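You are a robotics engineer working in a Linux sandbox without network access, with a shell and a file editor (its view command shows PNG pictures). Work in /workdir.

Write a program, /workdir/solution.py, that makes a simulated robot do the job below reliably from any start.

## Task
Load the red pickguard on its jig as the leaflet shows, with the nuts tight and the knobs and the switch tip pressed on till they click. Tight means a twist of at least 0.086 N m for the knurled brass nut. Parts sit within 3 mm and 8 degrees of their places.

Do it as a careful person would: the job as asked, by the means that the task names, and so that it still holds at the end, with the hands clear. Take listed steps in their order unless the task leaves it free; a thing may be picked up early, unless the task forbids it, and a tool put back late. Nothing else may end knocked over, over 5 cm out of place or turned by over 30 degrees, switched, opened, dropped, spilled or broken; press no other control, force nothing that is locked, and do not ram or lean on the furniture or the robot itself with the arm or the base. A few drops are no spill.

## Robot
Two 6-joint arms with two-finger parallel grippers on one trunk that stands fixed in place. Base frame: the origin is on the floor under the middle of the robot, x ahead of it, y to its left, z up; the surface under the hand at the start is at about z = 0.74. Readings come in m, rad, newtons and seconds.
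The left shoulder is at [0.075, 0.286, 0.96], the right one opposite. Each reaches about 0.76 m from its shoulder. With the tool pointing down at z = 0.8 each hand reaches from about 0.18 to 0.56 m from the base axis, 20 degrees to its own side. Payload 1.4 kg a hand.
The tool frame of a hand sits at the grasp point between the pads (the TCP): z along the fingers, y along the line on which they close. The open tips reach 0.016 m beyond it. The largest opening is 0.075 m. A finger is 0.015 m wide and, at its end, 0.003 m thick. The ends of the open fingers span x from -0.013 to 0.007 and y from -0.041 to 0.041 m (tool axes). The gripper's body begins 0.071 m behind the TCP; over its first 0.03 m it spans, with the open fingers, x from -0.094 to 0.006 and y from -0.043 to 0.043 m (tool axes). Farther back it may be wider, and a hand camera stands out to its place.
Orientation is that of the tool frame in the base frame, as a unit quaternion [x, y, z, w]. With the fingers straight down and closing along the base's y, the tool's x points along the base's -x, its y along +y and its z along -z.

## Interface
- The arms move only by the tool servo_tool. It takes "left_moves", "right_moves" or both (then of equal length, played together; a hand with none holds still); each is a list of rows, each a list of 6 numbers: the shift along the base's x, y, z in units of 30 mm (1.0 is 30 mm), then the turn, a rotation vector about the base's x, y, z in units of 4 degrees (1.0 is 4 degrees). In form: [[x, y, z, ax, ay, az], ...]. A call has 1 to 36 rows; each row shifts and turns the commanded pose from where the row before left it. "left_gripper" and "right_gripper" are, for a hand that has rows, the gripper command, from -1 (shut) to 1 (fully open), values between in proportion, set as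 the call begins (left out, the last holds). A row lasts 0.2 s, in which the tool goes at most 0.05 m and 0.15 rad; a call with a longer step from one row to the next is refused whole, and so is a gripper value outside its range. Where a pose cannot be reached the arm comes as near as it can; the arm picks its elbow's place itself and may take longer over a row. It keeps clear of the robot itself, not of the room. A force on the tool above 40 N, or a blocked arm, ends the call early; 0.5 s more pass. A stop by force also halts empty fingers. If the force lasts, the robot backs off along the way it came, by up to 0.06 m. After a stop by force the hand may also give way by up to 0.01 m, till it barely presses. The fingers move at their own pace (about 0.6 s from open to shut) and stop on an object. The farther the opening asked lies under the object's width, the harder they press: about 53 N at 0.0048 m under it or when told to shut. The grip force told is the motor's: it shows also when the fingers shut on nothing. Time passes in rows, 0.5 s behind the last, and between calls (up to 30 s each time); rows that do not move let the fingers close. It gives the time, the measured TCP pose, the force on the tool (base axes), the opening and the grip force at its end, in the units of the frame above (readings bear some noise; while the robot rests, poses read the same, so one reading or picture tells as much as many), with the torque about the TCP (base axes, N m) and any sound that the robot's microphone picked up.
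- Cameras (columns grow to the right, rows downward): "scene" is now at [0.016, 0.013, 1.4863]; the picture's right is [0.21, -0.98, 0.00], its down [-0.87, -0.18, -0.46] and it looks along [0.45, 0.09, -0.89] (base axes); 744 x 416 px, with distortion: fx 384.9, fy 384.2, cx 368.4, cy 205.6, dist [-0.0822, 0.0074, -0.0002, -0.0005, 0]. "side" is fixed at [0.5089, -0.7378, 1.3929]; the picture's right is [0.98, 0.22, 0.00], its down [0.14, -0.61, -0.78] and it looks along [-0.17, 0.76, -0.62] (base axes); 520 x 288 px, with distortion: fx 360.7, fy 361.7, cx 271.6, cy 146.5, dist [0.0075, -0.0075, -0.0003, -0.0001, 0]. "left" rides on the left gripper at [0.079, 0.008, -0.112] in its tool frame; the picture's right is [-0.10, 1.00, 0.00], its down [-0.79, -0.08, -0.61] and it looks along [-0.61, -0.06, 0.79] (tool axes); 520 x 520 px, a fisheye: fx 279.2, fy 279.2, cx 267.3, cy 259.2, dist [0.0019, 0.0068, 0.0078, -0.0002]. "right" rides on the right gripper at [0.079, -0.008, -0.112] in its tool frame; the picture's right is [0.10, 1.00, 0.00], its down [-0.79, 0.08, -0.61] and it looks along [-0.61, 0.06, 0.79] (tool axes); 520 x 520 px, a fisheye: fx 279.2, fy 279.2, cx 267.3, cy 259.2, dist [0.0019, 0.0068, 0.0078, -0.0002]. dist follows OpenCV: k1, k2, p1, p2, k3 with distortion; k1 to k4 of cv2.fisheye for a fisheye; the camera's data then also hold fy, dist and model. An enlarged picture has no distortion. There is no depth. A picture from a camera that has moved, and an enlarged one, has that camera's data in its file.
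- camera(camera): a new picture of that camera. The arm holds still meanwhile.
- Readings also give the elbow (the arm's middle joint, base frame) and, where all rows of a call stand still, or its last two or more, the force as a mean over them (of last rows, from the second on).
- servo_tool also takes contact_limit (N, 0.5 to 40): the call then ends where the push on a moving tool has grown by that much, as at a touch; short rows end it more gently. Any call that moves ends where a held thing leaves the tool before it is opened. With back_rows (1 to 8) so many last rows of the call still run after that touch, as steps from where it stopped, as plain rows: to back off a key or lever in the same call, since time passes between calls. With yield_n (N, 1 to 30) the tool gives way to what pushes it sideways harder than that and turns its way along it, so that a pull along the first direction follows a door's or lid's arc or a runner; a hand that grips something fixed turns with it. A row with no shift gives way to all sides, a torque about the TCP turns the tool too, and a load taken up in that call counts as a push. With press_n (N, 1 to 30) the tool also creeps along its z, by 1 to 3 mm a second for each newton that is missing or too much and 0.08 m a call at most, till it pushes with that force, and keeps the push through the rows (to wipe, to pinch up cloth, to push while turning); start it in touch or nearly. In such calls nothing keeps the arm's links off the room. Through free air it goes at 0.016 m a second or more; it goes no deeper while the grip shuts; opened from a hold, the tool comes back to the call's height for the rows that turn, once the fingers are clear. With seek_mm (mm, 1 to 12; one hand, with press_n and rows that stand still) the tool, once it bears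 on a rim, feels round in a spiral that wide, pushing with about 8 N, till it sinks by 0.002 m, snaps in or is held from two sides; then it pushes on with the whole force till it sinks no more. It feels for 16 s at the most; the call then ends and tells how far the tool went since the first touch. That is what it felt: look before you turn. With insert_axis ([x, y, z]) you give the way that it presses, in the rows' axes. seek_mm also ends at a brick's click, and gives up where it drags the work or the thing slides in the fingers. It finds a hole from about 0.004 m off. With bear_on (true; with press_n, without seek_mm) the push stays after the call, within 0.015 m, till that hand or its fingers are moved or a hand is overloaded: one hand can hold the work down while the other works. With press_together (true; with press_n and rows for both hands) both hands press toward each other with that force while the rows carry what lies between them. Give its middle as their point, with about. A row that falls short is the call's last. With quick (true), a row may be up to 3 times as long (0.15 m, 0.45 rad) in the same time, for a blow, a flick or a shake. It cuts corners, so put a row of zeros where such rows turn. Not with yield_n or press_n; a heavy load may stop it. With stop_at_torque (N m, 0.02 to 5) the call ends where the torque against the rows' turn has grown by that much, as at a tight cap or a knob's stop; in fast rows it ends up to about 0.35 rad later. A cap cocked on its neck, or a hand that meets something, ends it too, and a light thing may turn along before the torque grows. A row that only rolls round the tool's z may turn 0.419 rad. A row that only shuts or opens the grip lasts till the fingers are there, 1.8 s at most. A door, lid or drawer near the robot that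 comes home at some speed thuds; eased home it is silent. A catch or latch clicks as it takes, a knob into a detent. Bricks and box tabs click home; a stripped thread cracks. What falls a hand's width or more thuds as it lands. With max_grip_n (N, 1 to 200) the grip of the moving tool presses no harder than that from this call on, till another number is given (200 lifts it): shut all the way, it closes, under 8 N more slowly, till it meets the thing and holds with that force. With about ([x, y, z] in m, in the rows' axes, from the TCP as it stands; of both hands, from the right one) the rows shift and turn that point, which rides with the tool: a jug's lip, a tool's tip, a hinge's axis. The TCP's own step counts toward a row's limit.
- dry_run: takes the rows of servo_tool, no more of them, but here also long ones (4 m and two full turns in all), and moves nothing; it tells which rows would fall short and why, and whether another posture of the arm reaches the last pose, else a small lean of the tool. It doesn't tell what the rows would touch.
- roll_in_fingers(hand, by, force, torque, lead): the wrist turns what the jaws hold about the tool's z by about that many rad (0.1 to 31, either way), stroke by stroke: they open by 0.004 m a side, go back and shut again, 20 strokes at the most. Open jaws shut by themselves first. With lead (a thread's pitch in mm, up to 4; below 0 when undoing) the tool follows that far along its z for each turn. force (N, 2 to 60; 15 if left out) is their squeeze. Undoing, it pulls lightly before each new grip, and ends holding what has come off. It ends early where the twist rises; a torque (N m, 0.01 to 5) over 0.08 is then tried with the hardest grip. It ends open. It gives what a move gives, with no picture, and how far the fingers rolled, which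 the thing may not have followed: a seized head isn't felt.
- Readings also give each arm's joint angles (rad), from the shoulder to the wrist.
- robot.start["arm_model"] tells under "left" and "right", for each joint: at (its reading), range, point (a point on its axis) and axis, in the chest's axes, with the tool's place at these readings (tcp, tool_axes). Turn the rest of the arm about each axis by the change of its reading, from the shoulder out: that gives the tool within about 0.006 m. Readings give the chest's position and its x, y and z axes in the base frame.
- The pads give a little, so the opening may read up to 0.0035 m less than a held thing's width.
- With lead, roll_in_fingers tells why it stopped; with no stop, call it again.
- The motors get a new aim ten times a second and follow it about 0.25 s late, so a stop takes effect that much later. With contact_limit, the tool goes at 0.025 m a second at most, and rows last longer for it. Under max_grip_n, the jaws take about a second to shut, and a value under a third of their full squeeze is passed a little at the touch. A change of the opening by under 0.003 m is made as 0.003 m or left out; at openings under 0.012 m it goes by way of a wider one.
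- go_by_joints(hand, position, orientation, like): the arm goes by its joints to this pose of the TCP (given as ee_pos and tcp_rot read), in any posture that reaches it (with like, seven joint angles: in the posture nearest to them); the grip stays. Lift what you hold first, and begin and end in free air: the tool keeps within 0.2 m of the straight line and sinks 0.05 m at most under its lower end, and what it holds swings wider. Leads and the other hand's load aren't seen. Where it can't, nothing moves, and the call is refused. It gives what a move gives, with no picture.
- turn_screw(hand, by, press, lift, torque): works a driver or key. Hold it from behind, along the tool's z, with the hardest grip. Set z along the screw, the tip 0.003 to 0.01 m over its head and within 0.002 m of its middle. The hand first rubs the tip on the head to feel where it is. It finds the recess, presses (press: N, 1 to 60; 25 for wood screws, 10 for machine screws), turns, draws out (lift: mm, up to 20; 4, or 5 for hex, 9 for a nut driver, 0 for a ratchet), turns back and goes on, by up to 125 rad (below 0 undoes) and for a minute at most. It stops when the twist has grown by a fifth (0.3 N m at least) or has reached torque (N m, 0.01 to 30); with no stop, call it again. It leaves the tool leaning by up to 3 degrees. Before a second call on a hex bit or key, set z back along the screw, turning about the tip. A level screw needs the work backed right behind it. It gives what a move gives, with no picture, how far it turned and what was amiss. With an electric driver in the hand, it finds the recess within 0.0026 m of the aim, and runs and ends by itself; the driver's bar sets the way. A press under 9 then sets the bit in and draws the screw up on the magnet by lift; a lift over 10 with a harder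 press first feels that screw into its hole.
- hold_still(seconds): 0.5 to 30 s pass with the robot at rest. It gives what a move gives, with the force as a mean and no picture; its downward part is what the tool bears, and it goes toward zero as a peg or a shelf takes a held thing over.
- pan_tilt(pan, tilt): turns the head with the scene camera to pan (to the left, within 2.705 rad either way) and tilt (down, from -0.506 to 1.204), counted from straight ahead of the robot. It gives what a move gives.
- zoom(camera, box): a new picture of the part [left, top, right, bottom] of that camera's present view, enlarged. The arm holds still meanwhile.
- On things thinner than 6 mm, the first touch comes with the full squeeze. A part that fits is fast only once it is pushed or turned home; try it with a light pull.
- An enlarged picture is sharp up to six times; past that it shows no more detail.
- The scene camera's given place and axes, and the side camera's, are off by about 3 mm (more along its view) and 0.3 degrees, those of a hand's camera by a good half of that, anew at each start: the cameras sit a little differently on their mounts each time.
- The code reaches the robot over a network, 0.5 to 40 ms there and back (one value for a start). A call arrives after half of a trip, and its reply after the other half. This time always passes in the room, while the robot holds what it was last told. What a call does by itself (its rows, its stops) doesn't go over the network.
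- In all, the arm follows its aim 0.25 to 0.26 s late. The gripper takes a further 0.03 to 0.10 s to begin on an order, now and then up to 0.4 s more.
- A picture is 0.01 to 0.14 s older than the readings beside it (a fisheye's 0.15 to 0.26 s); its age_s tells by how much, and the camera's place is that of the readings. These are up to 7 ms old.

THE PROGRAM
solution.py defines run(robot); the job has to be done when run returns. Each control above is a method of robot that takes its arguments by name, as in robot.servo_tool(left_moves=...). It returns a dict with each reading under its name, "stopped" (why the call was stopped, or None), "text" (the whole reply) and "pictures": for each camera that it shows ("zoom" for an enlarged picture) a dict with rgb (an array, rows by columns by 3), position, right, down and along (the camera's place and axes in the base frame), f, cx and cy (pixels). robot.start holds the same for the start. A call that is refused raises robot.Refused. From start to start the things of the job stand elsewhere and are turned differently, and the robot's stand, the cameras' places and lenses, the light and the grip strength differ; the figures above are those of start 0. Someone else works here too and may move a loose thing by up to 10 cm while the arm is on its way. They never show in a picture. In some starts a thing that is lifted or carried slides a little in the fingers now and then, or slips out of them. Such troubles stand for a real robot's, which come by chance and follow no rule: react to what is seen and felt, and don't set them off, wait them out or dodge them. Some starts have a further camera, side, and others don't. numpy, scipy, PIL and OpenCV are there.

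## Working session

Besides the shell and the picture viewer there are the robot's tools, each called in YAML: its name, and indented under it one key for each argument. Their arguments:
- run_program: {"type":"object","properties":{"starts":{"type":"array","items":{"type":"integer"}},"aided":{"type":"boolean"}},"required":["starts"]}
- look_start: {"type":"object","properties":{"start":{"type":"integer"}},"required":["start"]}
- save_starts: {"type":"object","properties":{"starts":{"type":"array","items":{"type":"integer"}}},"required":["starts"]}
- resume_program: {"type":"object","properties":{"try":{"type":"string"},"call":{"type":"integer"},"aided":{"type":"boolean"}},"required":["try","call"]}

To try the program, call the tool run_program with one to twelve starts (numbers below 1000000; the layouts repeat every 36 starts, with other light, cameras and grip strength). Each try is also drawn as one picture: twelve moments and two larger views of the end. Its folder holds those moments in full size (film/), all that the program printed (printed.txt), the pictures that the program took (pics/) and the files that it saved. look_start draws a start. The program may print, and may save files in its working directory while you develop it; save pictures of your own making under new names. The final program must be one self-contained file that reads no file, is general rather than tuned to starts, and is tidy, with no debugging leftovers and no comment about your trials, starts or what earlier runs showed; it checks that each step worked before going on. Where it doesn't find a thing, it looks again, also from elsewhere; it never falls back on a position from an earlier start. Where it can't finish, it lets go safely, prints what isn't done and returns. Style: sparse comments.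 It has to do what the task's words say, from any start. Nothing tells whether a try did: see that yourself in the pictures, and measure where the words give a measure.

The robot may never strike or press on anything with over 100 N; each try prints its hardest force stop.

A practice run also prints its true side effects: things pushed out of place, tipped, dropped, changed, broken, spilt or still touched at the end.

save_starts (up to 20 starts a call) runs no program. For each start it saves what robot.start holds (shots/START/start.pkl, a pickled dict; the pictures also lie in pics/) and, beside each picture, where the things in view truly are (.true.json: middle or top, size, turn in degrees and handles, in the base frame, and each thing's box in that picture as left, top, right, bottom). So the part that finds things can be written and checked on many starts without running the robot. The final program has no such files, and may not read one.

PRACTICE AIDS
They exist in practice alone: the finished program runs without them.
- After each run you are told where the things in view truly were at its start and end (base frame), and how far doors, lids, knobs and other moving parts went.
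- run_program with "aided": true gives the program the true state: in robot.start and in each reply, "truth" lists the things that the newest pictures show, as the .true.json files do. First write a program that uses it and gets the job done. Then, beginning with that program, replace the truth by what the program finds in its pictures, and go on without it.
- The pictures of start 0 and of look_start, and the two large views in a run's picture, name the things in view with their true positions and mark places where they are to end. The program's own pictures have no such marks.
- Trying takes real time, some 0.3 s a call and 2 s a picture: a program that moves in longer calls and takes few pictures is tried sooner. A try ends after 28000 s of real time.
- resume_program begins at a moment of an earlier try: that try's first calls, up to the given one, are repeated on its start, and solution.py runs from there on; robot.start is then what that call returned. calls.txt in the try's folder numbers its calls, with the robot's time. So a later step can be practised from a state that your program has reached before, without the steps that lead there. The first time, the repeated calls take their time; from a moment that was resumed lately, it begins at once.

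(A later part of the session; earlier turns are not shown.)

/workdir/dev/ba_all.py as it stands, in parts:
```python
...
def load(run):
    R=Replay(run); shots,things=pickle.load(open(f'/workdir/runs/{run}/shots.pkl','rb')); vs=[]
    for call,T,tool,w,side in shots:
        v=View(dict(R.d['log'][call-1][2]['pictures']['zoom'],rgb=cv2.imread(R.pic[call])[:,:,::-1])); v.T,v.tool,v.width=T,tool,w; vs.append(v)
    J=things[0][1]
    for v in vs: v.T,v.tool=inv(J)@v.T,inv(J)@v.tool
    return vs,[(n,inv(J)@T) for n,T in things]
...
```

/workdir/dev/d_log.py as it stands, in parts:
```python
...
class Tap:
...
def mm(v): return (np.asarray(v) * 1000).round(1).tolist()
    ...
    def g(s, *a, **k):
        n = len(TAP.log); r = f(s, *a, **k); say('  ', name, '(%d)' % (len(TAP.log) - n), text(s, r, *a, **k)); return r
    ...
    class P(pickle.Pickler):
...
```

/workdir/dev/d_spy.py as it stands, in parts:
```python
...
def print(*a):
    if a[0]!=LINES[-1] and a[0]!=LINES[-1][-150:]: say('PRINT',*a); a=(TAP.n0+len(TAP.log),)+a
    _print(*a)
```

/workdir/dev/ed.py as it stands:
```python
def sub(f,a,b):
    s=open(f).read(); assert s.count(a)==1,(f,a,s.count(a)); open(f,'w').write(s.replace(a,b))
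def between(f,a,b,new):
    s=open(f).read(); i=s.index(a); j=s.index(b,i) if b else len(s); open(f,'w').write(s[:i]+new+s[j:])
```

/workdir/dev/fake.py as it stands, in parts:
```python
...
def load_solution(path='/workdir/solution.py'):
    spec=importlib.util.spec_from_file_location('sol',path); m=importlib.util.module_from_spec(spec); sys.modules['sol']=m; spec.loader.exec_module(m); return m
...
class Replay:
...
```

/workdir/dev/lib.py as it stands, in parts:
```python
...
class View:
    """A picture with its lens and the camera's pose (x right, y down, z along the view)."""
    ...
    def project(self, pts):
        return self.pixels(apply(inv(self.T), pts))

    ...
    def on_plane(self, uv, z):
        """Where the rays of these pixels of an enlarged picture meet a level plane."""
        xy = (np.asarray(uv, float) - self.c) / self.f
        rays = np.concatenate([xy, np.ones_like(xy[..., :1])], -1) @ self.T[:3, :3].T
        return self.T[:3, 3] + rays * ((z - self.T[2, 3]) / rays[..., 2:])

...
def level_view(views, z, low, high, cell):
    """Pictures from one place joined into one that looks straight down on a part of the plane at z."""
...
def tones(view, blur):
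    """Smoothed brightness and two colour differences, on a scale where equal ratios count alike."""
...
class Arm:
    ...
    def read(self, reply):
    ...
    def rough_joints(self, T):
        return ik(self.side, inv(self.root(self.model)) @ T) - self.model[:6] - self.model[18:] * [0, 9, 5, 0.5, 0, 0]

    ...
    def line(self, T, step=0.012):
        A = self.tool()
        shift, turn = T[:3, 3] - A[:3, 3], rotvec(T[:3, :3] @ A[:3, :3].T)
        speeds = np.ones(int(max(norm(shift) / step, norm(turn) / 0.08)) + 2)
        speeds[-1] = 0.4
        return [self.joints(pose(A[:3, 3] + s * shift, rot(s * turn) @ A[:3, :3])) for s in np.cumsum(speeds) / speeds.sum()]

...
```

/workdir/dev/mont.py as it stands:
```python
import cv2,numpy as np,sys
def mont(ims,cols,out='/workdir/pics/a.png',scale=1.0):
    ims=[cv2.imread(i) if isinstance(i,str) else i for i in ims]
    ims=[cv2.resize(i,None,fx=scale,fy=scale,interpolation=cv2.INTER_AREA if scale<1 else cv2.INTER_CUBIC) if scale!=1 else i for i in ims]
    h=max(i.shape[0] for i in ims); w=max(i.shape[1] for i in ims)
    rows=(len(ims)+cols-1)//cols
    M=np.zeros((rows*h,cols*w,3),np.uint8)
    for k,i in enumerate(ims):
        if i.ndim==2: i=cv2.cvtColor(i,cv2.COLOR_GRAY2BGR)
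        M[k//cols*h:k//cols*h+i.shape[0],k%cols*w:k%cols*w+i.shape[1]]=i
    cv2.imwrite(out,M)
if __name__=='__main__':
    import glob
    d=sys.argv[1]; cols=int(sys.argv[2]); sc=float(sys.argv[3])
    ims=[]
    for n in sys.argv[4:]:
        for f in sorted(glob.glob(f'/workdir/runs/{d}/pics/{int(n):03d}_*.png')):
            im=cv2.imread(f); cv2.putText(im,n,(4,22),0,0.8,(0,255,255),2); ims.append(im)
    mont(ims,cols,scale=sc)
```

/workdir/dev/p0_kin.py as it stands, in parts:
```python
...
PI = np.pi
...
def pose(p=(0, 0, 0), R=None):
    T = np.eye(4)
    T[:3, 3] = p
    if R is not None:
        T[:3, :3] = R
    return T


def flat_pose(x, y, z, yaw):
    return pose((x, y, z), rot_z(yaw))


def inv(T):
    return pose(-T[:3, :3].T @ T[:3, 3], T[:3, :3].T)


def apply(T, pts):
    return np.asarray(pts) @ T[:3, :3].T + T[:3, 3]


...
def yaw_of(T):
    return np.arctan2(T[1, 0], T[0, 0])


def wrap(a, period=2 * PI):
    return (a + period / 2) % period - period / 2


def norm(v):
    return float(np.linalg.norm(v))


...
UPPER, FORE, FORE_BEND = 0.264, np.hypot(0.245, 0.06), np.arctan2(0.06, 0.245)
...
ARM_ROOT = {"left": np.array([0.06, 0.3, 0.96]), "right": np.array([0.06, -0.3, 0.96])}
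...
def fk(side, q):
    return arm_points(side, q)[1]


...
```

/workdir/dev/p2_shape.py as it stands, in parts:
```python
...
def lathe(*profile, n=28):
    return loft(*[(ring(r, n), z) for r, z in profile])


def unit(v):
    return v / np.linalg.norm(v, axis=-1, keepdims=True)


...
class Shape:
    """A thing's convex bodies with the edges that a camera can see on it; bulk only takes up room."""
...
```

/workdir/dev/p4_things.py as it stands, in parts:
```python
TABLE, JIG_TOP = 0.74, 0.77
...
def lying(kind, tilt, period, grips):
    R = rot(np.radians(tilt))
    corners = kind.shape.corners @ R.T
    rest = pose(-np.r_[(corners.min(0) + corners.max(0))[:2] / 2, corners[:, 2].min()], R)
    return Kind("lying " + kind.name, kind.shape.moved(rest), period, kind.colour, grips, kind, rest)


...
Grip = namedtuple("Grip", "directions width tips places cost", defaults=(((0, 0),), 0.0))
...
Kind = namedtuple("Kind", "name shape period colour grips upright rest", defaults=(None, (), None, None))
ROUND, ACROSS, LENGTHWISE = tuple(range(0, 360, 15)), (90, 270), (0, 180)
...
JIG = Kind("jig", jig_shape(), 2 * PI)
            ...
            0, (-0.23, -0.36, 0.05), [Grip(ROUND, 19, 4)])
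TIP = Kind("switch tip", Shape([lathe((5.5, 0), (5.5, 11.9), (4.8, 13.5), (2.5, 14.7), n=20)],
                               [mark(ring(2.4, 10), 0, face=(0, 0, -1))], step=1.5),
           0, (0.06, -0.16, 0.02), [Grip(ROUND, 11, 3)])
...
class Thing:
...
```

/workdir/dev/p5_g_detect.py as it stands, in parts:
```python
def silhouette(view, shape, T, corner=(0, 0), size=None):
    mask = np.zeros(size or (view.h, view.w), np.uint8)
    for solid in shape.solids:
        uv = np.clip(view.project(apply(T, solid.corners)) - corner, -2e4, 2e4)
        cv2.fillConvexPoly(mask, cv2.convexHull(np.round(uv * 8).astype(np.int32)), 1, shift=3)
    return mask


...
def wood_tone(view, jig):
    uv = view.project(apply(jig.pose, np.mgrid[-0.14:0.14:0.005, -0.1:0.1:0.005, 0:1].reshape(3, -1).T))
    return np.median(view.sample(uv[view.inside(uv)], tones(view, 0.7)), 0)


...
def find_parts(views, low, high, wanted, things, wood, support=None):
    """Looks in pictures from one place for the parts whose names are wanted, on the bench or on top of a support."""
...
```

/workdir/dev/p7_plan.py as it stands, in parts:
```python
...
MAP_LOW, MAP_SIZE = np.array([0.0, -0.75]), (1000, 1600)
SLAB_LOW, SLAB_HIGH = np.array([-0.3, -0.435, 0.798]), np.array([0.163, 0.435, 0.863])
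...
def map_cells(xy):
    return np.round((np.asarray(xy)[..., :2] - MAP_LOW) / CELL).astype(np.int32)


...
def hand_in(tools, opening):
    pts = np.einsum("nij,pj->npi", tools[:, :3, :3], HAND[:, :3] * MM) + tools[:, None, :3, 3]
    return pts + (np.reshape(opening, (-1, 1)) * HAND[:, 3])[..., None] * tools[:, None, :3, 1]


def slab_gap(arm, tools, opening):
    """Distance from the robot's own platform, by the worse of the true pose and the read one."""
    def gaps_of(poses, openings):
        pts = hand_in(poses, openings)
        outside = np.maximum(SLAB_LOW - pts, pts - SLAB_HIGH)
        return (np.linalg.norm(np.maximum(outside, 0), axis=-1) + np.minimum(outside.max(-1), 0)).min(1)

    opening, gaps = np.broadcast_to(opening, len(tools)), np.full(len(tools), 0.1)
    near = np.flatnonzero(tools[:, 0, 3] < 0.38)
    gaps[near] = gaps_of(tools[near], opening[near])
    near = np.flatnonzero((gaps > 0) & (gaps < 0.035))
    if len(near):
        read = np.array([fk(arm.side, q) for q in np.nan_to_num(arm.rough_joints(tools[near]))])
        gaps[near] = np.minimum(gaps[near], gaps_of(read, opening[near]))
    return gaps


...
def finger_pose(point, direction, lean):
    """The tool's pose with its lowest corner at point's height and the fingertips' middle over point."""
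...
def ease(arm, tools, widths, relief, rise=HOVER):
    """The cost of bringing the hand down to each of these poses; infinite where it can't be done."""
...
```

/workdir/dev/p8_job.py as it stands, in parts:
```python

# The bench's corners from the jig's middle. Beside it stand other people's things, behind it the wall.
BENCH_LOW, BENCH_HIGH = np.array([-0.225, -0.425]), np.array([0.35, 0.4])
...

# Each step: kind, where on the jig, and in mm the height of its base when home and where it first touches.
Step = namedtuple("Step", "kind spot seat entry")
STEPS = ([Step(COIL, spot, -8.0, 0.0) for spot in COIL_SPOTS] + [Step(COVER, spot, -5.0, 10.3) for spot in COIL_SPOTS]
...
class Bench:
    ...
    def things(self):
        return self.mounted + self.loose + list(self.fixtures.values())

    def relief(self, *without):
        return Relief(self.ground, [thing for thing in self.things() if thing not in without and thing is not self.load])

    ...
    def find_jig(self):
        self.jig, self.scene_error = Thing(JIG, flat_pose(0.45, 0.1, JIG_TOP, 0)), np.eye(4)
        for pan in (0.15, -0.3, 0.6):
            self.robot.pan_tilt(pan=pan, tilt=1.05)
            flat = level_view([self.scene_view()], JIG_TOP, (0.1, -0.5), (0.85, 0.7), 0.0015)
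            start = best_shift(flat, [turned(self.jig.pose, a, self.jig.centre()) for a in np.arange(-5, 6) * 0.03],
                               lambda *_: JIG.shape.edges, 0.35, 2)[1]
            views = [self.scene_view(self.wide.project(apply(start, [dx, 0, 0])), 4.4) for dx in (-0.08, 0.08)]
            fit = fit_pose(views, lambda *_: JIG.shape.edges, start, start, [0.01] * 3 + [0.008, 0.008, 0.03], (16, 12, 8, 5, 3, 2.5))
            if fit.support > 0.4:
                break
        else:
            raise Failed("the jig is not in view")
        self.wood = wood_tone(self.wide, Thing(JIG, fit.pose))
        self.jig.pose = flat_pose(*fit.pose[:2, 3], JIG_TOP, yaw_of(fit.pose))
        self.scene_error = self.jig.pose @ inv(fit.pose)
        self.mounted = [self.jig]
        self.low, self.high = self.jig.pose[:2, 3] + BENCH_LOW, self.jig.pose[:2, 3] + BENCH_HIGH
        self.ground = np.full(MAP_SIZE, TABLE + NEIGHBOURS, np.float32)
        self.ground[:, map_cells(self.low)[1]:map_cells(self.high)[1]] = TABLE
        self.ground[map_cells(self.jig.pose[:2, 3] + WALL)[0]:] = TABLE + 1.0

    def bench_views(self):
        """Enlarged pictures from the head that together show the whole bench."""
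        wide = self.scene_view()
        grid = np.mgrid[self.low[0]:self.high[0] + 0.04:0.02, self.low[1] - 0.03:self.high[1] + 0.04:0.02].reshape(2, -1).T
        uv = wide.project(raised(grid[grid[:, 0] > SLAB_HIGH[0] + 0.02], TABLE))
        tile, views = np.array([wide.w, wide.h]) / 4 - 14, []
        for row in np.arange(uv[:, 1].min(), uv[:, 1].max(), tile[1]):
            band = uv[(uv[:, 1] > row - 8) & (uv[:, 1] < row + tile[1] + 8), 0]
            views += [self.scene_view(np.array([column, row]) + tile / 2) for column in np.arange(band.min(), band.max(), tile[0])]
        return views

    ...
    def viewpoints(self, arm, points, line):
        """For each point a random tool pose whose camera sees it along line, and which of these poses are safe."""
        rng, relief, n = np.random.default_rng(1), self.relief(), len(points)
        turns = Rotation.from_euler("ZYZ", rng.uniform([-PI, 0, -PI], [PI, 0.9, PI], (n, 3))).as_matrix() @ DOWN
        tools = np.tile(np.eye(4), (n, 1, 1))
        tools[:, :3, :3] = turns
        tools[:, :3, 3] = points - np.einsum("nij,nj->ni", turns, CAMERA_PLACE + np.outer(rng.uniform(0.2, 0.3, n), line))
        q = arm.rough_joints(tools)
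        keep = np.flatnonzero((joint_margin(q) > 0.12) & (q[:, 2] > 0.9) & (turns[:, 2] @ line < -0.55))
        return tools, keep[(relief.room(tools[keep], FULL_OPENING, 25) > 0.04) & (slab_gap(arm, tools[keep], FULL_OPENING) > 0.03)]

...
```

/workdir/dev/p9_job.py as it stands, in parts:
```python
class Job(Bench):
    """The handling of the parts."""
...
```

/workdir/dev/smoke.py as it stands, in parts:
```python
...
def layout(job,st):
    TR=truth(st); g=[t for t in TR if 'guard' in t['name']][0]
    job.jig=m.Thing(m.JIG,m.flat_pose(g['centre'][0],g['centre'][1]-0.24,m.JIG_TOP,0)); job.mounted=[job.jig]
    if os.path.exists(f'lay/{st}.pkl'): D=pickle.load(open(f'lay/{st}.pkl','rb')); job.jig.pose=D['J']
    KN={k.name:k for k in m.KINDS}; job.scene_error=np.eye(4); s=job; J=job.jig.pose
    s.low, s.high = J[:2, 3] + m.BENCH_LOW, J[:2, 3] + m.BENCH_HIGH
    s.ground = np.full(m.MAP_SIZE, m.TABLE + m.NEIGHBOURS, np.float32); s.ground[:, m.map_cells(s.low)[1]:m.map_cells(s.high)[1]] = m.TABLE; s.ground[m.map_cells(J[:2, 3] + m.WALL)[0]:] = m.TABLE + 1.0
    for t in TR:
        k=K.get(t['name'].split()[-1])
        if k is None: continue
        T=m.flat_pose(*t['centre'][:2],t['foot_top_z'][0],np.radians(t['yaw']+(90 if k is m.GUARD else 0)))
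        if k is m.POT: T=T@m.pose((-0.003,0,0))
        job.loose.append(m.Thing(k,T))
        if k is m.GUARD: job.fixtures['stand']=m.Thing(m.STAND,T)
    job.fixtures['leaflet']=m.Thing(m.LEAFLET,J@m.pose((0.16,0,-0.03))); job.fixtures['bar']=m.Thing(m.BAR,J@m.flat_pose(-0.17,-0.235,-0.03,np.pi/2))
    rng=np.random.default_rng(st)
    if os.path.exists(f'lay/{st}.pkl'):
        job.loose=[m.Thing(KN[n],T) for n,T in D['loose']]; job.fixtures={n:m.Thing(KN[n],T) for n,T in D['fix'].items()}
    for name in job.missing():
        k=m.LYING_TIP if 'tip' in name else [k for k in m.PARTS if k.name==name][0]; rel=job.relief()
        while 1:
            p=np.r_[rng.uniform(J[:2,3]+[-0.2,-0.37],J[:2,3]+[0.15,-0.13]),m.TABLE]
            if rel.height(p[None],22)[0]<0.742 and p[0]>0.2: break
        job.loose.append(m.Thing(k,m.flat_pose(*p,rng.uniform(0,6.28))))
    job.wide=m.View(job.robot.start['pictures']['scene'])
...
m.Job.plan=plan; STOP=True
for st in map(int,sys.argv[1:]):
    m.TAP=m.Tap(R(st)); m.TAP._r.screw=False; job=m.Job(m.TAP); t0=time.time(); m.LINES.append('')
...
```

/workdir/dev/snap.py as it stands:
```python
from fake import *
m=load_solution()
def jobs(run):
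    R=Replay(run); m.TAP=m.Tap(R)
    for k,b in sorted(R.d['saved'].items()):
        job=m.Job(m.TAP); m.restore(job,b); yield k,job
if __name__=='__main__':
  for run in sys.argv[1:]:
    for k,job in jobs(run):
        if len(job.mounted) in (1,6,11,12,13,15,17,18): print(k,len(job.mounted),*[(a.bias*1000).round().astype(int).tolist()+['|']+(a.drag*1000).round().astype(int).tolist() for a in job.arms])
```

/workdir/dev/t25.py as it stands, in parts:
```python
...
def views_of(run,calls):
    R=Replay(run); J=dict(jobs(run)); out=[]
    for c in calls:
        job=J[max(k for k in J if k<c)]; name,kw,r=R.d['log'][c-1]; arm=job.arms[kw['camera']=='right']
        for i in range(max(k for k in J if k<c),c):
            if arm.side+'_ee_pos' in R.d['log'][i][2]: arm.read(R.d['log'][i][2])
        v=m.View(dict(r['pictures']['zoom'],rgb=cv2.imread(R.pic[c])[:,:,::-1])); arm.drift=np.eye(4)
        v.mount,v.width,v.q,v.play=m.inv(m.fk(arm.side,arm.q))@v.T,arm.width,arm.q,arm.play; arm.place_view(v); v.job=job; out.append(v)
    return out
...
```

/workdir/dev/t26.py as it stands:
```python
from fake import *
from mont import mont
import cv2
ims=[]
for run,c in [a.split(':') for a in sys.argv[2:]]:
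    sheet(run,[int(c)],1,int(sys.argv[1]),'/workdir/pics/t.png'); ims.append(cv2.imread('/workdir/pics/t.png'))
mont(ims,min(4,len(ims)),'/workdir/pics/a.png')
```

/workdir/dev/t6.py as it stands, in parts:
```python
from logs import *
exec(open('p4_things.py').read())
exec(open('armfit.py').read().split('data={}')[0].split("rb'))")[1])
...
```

View /workdir/pics/a.png

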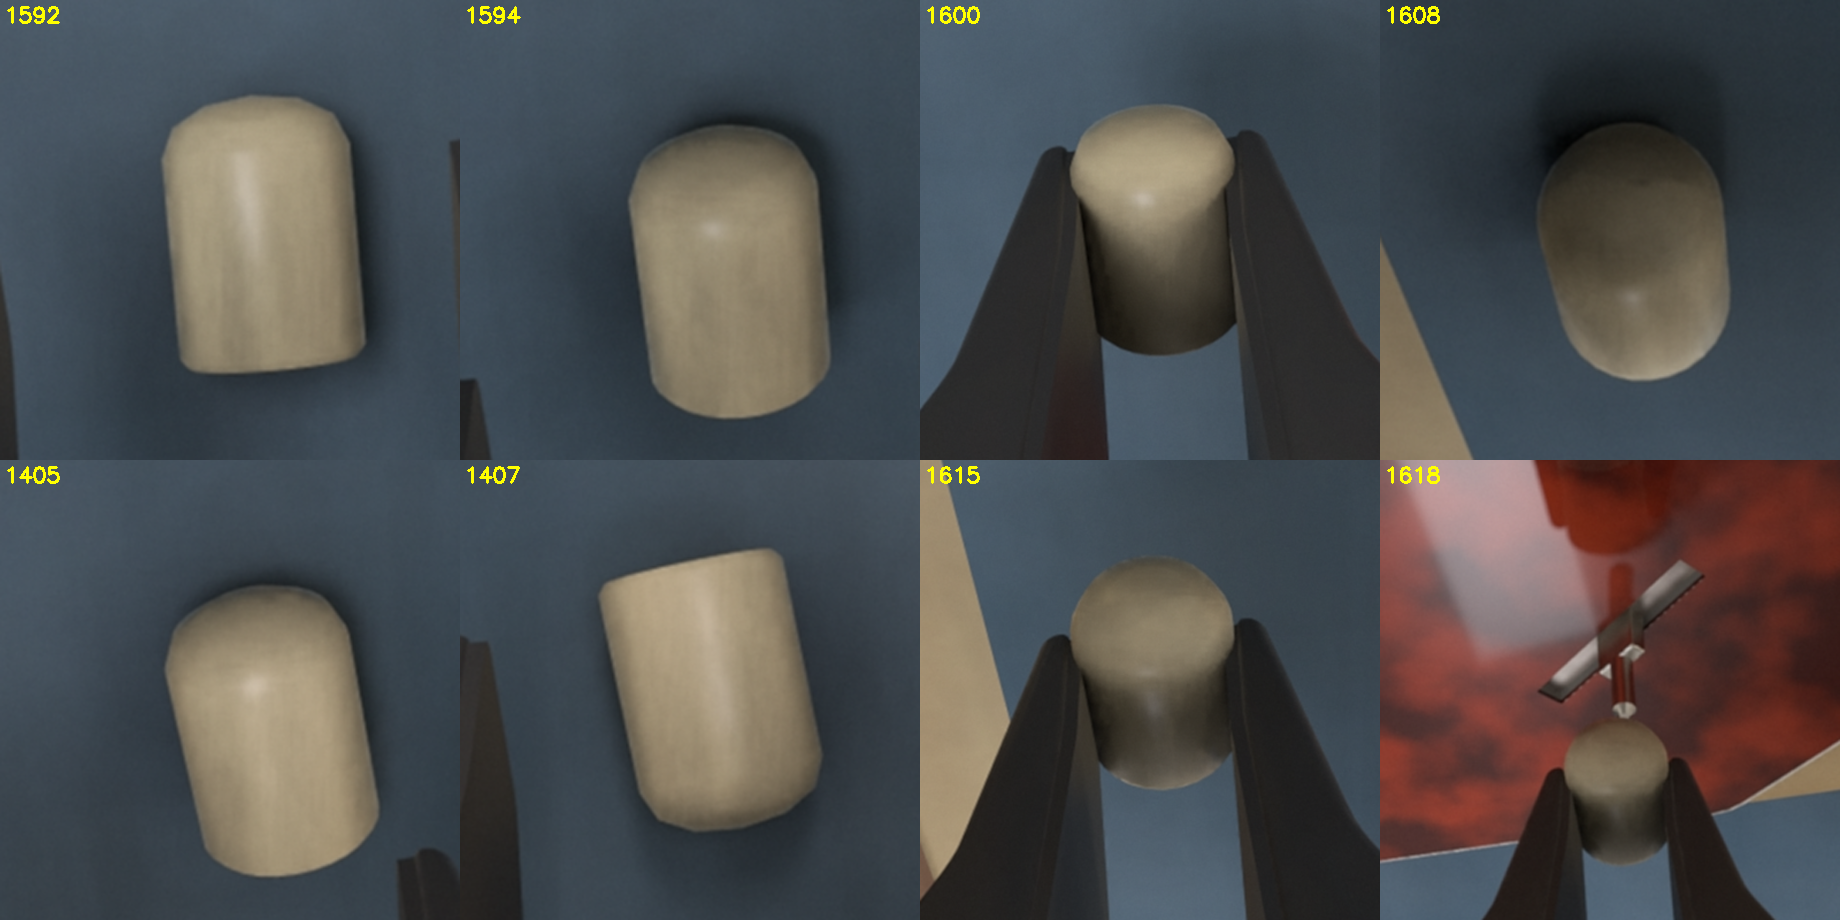

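```bash
cd /workdir/dev && cat > t32.py <<'E'
from t25 import *
from scipy.optimize import least_squares
from scipy.spatial import ConvexHull
V=views_of('030_start7',[1592,1594,1608,1610])+views_of('030_start10',[1405,1407,1409,1411]); C=[]; X=[]
def pts(p):
    r,c,h1,r2,h2,r3,h3=p; P=m.lathe((r-c,0),(r,c),(r,h1),(r2,h2),(r3,h3),n=40).reshape(-1,3)
    return np.c_[P[:,2]-h3/2,P[:,1],P[:,0]+r]*1e-3
def res(v,c,p,x):
    H=ConvexHull(v.project(m.apply(m.flat_pose(x[0]*1e-3,x[1]*1e-3,0.74+x[2]*1e-3,x[3]),pts(p)))).equations
    return (c@H[:,:2].T+H[:,2]).max(1)*170/v.f[0]
p0=[5.8,.5,13,4.8,15.3,2.5,16.5]
for v in V:
    t=m.tones(v,0.7)[...,1]; k=v.w//2; th=(np.median(t[k-8:k+8,k-8:k+8])+np.median(t))/2; g=cv2.GaussianBlur(v.rgb.astype('f4'),(0,0),.7); t=g[...,0]-0.8*g[...,2]
    mask=(t>0.45*np.median(t[k-8:k+8,k-8:k+8])+0.55*np.median(t)).astype('u1'); n,lab=cv2.connectedComponents(mask)
    c=max(cv2.findContours((lab==lab[k,k]).astype('u1'),cv2.RETR_EXTERNAL,cv2.CHAIN_APPROX_NONE)[0],key=len)[::3,0].astype(float); c+=0.5*m.unit(c-c.mean(0)); C.append(c)
    xy=v.on_plane(c.mean(0),0.746)[:2]*1000
    F=sorted([least_squares(lambda x:np.r_[res(v,c,p0,x),x[2]*.5],[*xy,0,a],loss='soft_l1',f_scale=.1) for a in np.arange(8)*np.pi/4],key=lambda f:f.cost); X.append(F[0].x); print([(round(f.cost,2),int(np.degrees(m.wrap(f.x[3])))) for f in F[::2]])
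def allres(z): return np.concatenate([np.r_[res(v,c,z[:7],z[7+4*i:11+4*i]),z[9+4*i]*.5] for i,(v,c) in enumerate(zip(V,C))])
f=least_squares(allres,np.r_[p0,np.ravel(X)],loss='soft_l1',f_scale=.1); print(f.x[:7].round(2).tolist(),np.std(f.fun)); print(f.x[7:].reshape(-1,4).round(2).tolist())
E
python t32.py
```

```text
[(np.float64(0.53), 77), (np.float64(0.53), 77), (np.float64(2.92), -102), (np.float64(2.92), -102)]
[(np.float64(1.11), 77), (np.float64(1.11), 77), (np.float64(1.13), -102), (np.float64(1.13), -102)]
[(np.float64(0.72), -90), (np.float64(0.72), -90), (np.float64(0.82), 88), (np.float64(0.82), 88)]
[(np.float64(1.32), -90), (np.float64(1.32), -90), (np.float64(1.94), 89), (np.float64(25.03), -7)]
[(np.float64(0.96), 101), (np.float64(0.96), 101), (np.float64(1.0), -78), (np.float64(1.0), -78)]
[(np.float64(0.41), 101), (np.float64(0.41), 101), (np.float64(2.76), -78), (np.float64(2.76), -78)]
[(np.float64(0.57), 101), (np.float64(0.57), 101), (np.float64(3.14), -79), (np.float64(3.14), -79)]
[(np.float64(0.42), 101), (np.float64(0.42), 101), (np.float64(2.85), -78), (np.float64(2.85), -78)]
[5.94, 1.06, 13.99, 4.82, 15.72, 2.27, 16.92] 0.08975582238722601
[[300.56, 238.89, 1.11, 1.36], [300.99, 238.35, 0.27, 1.36], [236.07, 146.82, 0.46, 4.7], [235.65, 145.17, 0.1, 4.7], [240.98, 314.68, -0.11, 1.77], [240.37, 314.71, -0.37, 1.77], [239.52, 314.13, -0.09, 1.76], [240.27, 314.87, -0.17, 1.77]]
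```

```bash
cd /workdir/dev && cat > t33.py <<'E'
from fake import *
from mont import mont
m=load_solution(); ims=[]
for st in (5,0,8,12):
    R=Replay(f'029_start{st}'); c=min(R.pic); c=[k for k in sorted(R.pic) if 'scene' in R.d['log'][k-1][2]['pictures']][-1]
    m.TAP=None; v=m.View(dict(R.d['log'][c-1][2]['pictures']['scene'],rgb=cv2.imread(R.pic[c])[:,:,::-1])); J=pickle.load(open(f'lay/{st}.pkl','rb'))['J'][:2,3]
    f=m.level_view([v],0.74,J+[-0.27,-0.7],J+[0.42,0.7],0.0015); im=f.rgb[:,:,::-1].copy()
    for y in (-.5,-.425,.4,.5): u=f.project(np.array([[J[0]-.26,J[1]+y,.74],[J[0]+.4,J[1]+y,.74]])).astype(int); cv2.line(im,tuple(u[0].tolist()),tuple(u[1].tolist()),(0,255,0),1)
    cv2.circle(im,tuple(f.project(v.T[:3,3]*[0,1,0]+[J[0]-.25,0,.74]).astype(int).tolist()),5,(0,0,255),-1); ims.append(im)
mont(ims,2)
E
python t33.py
```

```text
(no output)
```

View /workdir/pics/a.png

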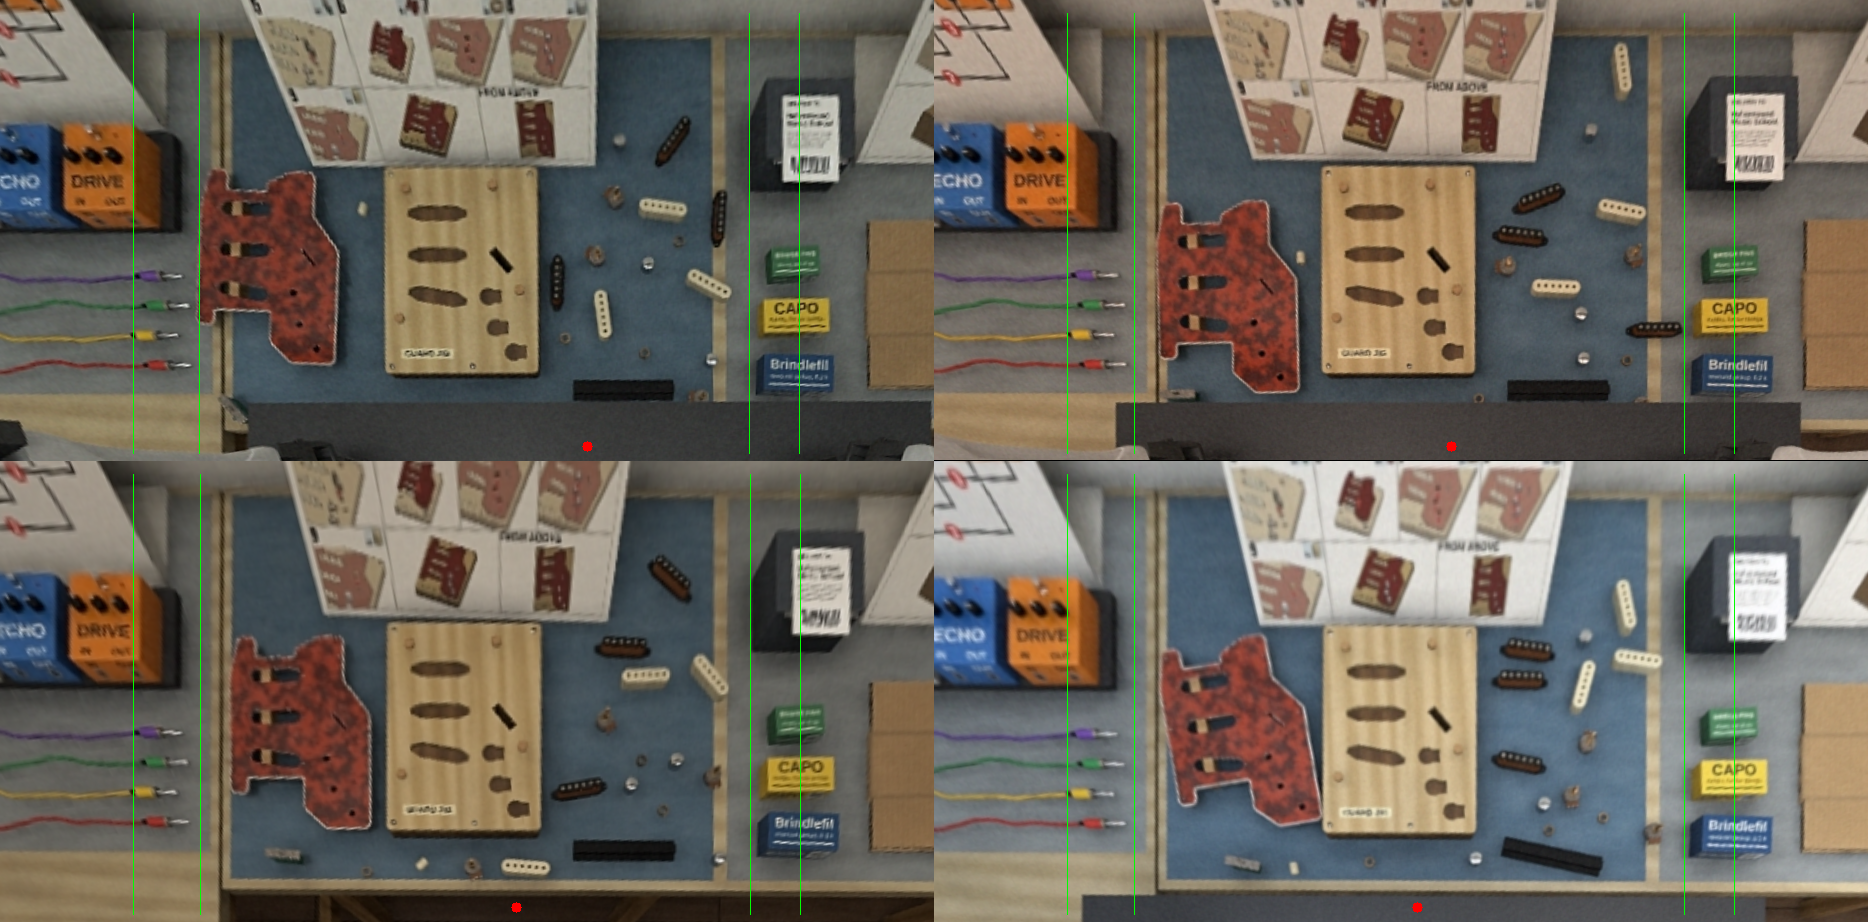

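```bash
cd /workdir/dev && python - <<'E'
from ed import *
between('p4_things.py','TIP = Kind("switch tip"','PARTS =','''TIP = Kind("switch tip", Shape([lathe((5.3, 0), (5.9, 0.7), (5.9, 13.9), (4.8, 15.7), (2.3, 16.9), n=20)], step=1.5, creases=False),
           0, (0.06, -0.16, 0.02), [Grip(ROUND, 11.8, 3)])
LYING_TIP = lying(TIP, (0, 90, 0), 2 * PI, [Grip(ACROSS, 11.8, 1, ((0, 0), (2, 0), (4, 0), (6, 0)))])
''')
between('p7_plan.py','def slab_gap(','HOME =','''def body_gap(arm, tools, opening):
    """Distance from the robot's own platform, shoulder and upper arm, by the worse of the true pose and the read one."""
    def from_line(pts, a, b):
        along = np.clip(((pts - a) * (b - a)).sum(-1) / ((b - a) ** 2).sum(-1), 0, 1)
        return np.linalg.norm(pts - a - along[..., None] * (b - a), axis=-1)

    def gaps_of(poses, q, openings):
        pts, root = hand_in(poses, openings), ARM_ROOT[arm.side]
        outside = np.maximum(SLAB_LOW - pts, pts - SLAB_HIGH)
        slab = np.linalg.norm(np.maximum(outside, 0), axis=-1) + np.minimum(outside.max(-1), 0)
        ahead = np.c_[np.cos(q[:, 0]), np.sin(q[:, 0]), np.zeros(len(q))][:, None]
        shoulder, lean = root + 0.02 * ahead, q[:, 1, None, None]
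        elbow = shoulder + UPPER * (np.sin(lean) * ahead + np.cos(lean) * [0, 0, 1])
        limbs = np.minimum(from_line(pts, root - [0, 0, 0.1], root - [0, 0, 0.04]) - 0.052, from_line(pts, shoulder, elbow) - 0.046)
        return np.minimum(slab, limbs).min(1)

    opening, gaps = np.broadcast_to(opening, len(tools)), np.full(len(tools), 0.1)
    q, near = np.nan_to_num(arm.rough_joints(tools)), np.flatnonzero(tools[:, 0, 3] < 0.38)
    gaps[near] = gaps_of(tools[near], q[near], opening[near])
    near = np.flatnonzero((gaps > 0) & (gaps < 0.035))
    if len(near):
        gaps[near] = np.minimum(gaps[near], gaps_of(np.array([fk(arm.side, row) for row in q[near]]), q[near], opening[near]))
    return gaps


''')
for f in ('p7_plan.py','p8_job.py'):
    s=open(f).read().replace('slab_gap','body_gap'); open(f,'w').write(s)
between('p8_job.py',"# The bench's corners","\n# Each step",'''# From the jig's middle: the bench's corners, and where other people's things and the wall stand, with their heights.
BENCH_LOW, BENCH_HIGH = np.array([-0.225, -0.425]), np.array([0.35, 0.4])
NEIGHBOURS = [((-1, 0.41), (1, 2), 0.02), ((0.04, 0.42), (1, 2), 0.09), ((0.16, 0.44), (1, 2), 0.27),
              ((-1, -2), (1, -0.43), 0.06), ((0.1, -2), (1, -0.422), 0.12), ((0.14, -2), (1, -0.58), 0.27),
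              ((0.365, -2), (1, 2), 1.0)]
''')
between('p8_job.py','        self.wood = wood_tone(self.wide','    def bench_views','''        self.wood = wood_tone(self.wide, Thing(JIG, fit.pose))
        self.lay_out(flat_pose(*fit.pose[:2, 3], JIG_TOP, yaw_of(fit.pose)))
        self.scene_error = self.jig.pose @ inv(fit.pose)

    def lay_out(self, T):
        self.jig.pose, self.mounted = T, [self.jig]
        self.low, self.high = T[:2, 3] + BENCH_LOW, T[:2, 3] + BENCH_HIGH
        self.ground = np.full(MAP_SIZE, TABLE, np.float32)
        for low, high, height in NEIGHBOURS:
            (x0, y0), (x1, y1) = np.maximum(map_cells(T[:2, 3] + [low, high]), 0)
            self.ground[x0:x1, y0:y1] = TABLE + height

''')
between('smoke.py','    KN={k.name','    for t in TR:\n        k=K','    KN={k.name:k for k in m.KINDS}; job.scene_error=np.eye(4); J=job.jig.pose; job.lay_out(J)\n')
sub('smoke.py','for st in map(int,sys.argv[1:]):','for st in map(int,sys.argv[1:] if __name__=="__main__" else []):')
E
./mk.sh d_log.py d_spy.py d_main.py; cat > t34.py <<'E'
# which parts can be taken, with which family of grasps
from smoke import *
def fam(kind,ext,tol):
    rows=[]
    L=np.radians([-40,-35,-30,-22,-12,0,12,22,32,42,50,55,59]) if ext else m.LEANS
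    top=kind.shape.corners[:,2].max()*1000
    for g in kind.grips:
        places=g.places
        if ext and g.directions==m.ACROSS and kind in(m.COIL,m.COVER): places=[(x,0) for x in (0,10,-10,18,-18,25,-25)]
        for d in np.radians(g.directions):
          for b in np.radians([0,15,-15,30,-30] if tol and g.directions==m.ACROSS else [0,5,-5] if tol and g.directions==m.LENGTHWISE else [0]):
            for p in places:
              for tips in ([g.tips,top-4.5] if ext else [g.tips]):
                for l in L: rows.append((m.finger_pose(np.r_[p,tips]*1e-3,d+b,l),g.width*1e-3/np.cos(b)+0.015*abs(np.tan(b))))
    return np.array([r[0] for r in rows]),np.array([r[1] for r in rows])
from functools import cache
FAM={}
for st in range(18):
    m.TAP=m.Tap(R(st)); job=m.Job(m.TAP); layout(job,st); out=[]
    for step in m.STEPS:
        best=None
        for t in [t for t in job.loose if t.name==step.kind.name]:
            rel=job.relief(t)
            for lev,(e,o) in enumerate(((0,0),(1,0),(1,1))):
                key=(t.kind.name,lev); FAM[key]=FAM.get(key) or fam(t.kind,e,o); P,W=FAM[key]
                if any(np.isfinite(m.ease(a,t.pose@P,W,rel)).any() for a in job.arms): break
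            else: lev=3
            if best is None or lev<best[0]: best=(lev,t)
        lev,t=best; job.loose.remove(t); r=t.pose[:2,3]-m.ARM_ROOT['right'][:2]
        if lev: out.append('%s L%d %s d%.3f ang%.0f'%(t.name,lev,m.mm(t.pose[:2,3]),m.norm(r),np.degrees(m.wrap(m.yaw_of(t.pose)-np.arctan2(r[1],r[0]),np.pi))))
    print(st,m.mm(job.jig.pose[:2,3]),out)
E
time python t34.py
```

```text
0 [371.7, 86.3] ['nut L3 [170.0, -149.0] d0.187 ang-64']
1 [419.0, 138.6] ['coil L1 [629.3, -130.1] d0.594 ang50']
2 [472.7, 185.8] ['cover L3 [740.0, -95.0] d0.710 ang54']
3 [471.8, 27.1] []
4 [470.0, 34.3] []
5 [370.3, 191.3] []
6 [424.4, 89.5] ['switch tip L2 [259.6, 93.6] d0.441 ang-37']
7 [426.1, -14.2] []
8 [470.6, 85.1] ['coil L2 [704.4, -219.1] d0.650 ang40']
9 [526.6, -16.2] ['switch tip L1 [647.0, -179.7] d0.599 ang-41']
10 [428.6, 136.0] []
11 [424.1, 134.6] ['coil L2 [602.0, -210.0] d0.549 ang-87', 'pot L3 [717.1, -115.2] d0.683 ang53']
12 [428.8, 34.5] []
13 [469.0, 37.7] ['coil L1 [632.7, -341.7] d0.574 ang-17']
14 [427.9, 35.2] []
15 [532.0, 34.2] ['cover L3 [719.0, -333.0] d0.660 ang78']
16 [467.2, 90.6] ['switch tip L1 [355.8, 417.8] d0.776 ang9']
17 [524.0, 187.2] ['coil L3 [777.0, -84.0] d0.749 ang-76']
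real	1m25.434s
user	1m24.015s
sys	0m1.060s
```

```bash
cd /workdir/dev && grep -E "^(1[0-9][0-9]|5[0-9]|55[0-9]) .*(look_round|survey)" ../runs/030_start0/trace.txt | sed -E 's/ +/ /g; s/(coil|cover|knob|pickgua|stand|leaflet|bar)\([^)]*\) //g' | cut -c1-300; python - <<'E'
from fake import *
R=Replay('030_start0'); print([k for k in sorted(R.pic) if 45<k<66 or 130<k<146 or 478<k<486 or 496<k<508])
E
python t26.py 470 030_start0:482 030_start0:484 030_start0:501 030_start0:503
```

```text
115 338 look_round (56) switch(194,404,740|91) pot(385,-73,740|92) pot(403,-258,740|-155) nut(249,-251,740|-0) nut(192,-31,740|-0) lying s(400,233,740|-171) nut(167,-147,740|0) MISSING ['pot']
139 374 survey (12) jig [371.6, 86.3, 770.0] switch(194,404,740|91) pot(385,-73,740|92) pot(403,-258,740|-152) nut(249,-251,740|-0) nut(192,-31,740|-0) lying s(400,233,740|-171) MISSING ['pot', 'nut']
195 580 look_round (56) switch(194,404,740|91) pot(385,-73,740|92) pot(403,-258,740|-152) nut(249,-251,740|-0) nut(192,-31,740|-0) lying s(400,233,740|-171) nut(167,-148,740|0) MISSING ['pot']
556 1188 look_round (56) switch(194,405,740|91) nut(249,-251,740|-0) nut(192,-31,740|-0) lying s(400,233,740|-171) nut(167,-148,740|0) MISSING ['pot']
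[46, 48, 50, 52, 55, 57, 59, 61, 63, 131, 132, 133, 134, 135, 136, 137, 138, 139, 141, 143, 479, 480, 482, 484, 497, 498, 499, 500, 502, 504, 507]
```

View /workdir/pics/a.png

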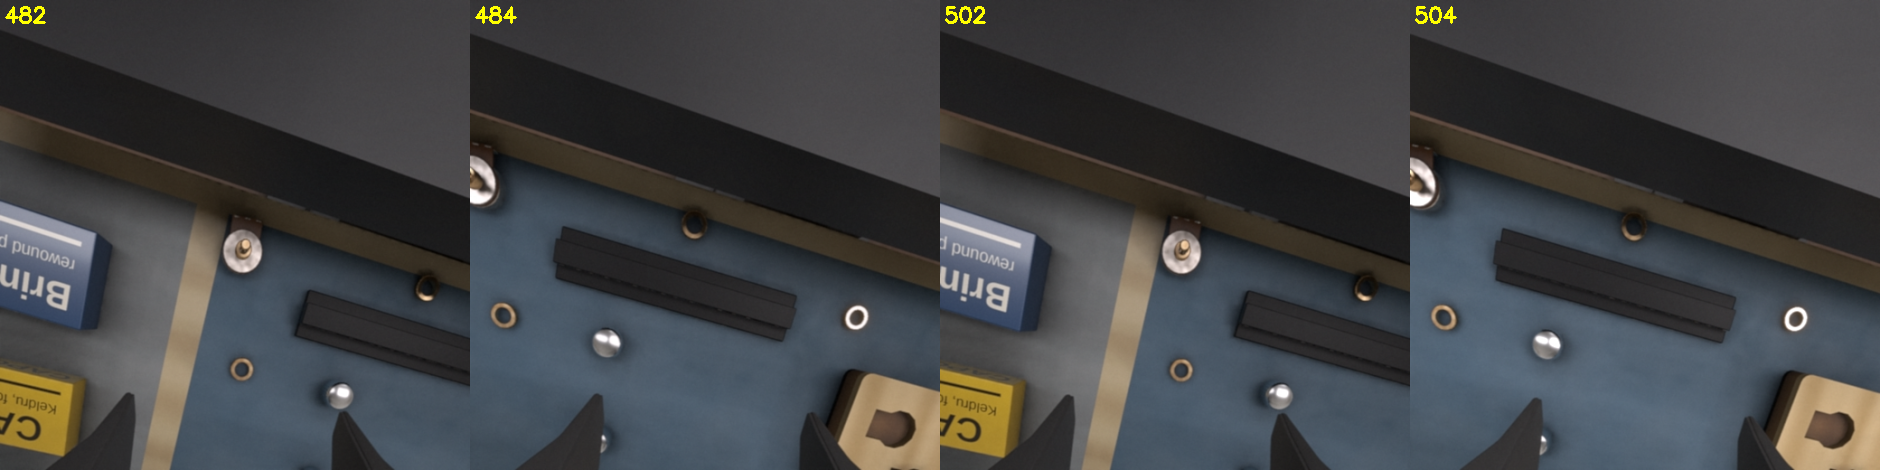

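```bash
cd /workdir/dev && cat > t35.py <<'E'
from t25 import *
_mk=m.match_kind; _cm=m.colour_misfit; _ft=m.fit_thing
def mk(flat,odd,kind,level,uv,span):
    r=_mk(flat,odd,kind,level,uv,span); global ODD,FLAT; ODD,FLAT=odd.copy(),flat
    if r[1] is not None or 1: print('\n ',kind.name,m.mm(flat.on_plane(uv,level)[:2]),'score %.2f'%r[0],end=' ')
    return r
def cm(v,t,w): r=_cm(v,t,w); inner=cv2.erode(m.silhouette(v,t.shape,t.pose),np.ones((3,3),'u1'))>0; print('col %.1f'%r,(m.tones(v,.7)[inner].mean(0)-w).round(2).tolist(),end=' '); return r
def ft(*a): r=_ft(*a); print('sup %.2f'%r.support,end=' '); return r
m.match_kind,m.colour_misfit,m.fit_thing=mk,cm,ft; ims=[]
for v in views_of('030_start0',[482,502]):
    job=v.job; job.loose=[t for t in job.loose if t.name!='pot']; p=np.array([0.2017,-0.2687])
    print('found',[t.name for t in m.find_parts([v],np.maximum(job.low,p-0.1),p+0.1,['pot'],job.things(),v.arm.wood)]); ims+=[cv2.resize(x,None,fx=2,fy=2) for x in (FLAT.rgb[:,:,::-1],cv2.cvtColor((ODD*255).astype('u1'),cv2.COLOR_GRAY2BGR))]
mont(ims,4)
E
python t35.py
```

```text
Traceback (most recent call last):
  File "/workdir/dev/t35.py", line 12, in <module>
    print('found',[t.name for t in m.find_parts([v],np.maximum(job.low,p-0.1),p+0.1,['pot'],job.things(),v.arm.wood)]); ims+=[cv2.resize(x,None,fx=2,fy=2) for x in (FLAT.rgb[:,:,::-1],cv2.cvtColor((ODD*255).astype('u1'),cv2.COLOR_GRAY2BGR))]
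                                                                                                         ^^^^^
AttributeError: 'View' object has no attribute 'arm'
```

View /workdir/pics/a.png

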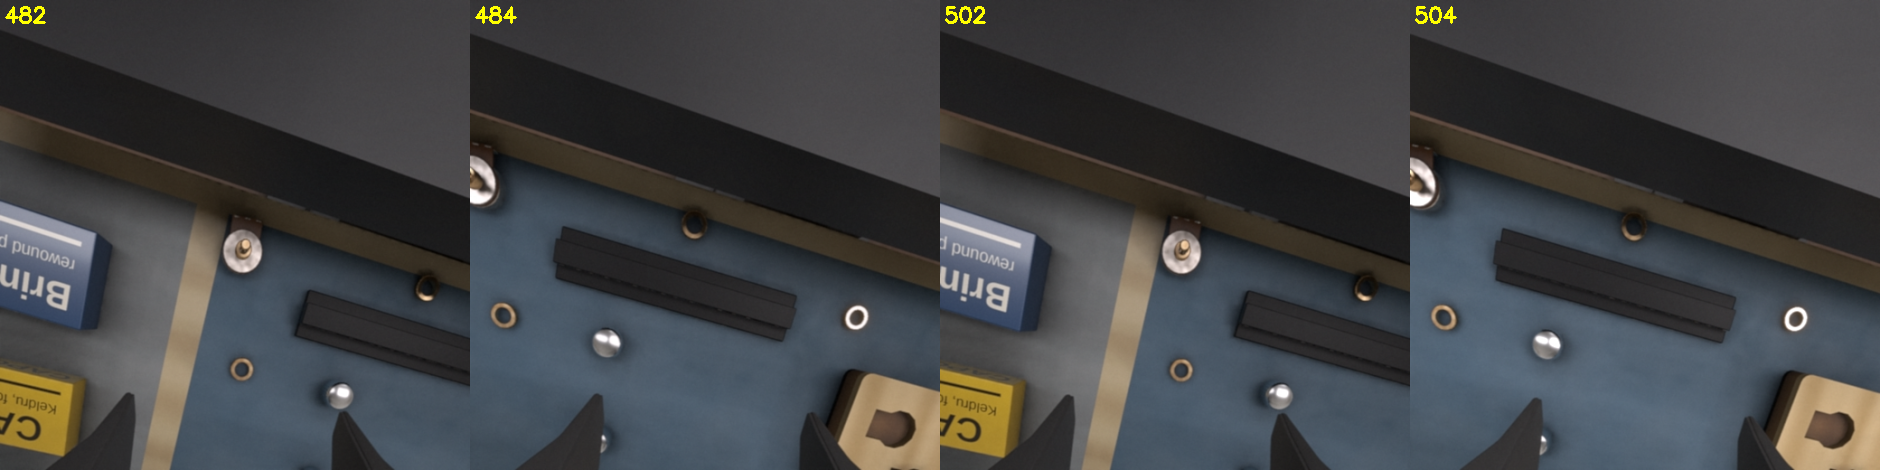

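```bash
cd /workdir/dev && sed -i 's/v.job=job;/v.job=job; v.arm=arm;/' t25.py && python t35.py
```

```text
  pot [173.7, -280.7] score 1.70 sup 0.58 col 7.2 [0.019999999552965164, -0.23000000417232513, 0.05999999865889549] found []

  pot [172.7, -280.7] score 1.68 sup 0.58 col 7.5 [0.029999999329447746, -0.23000000417232513, 0.05999999865889549] found []
```

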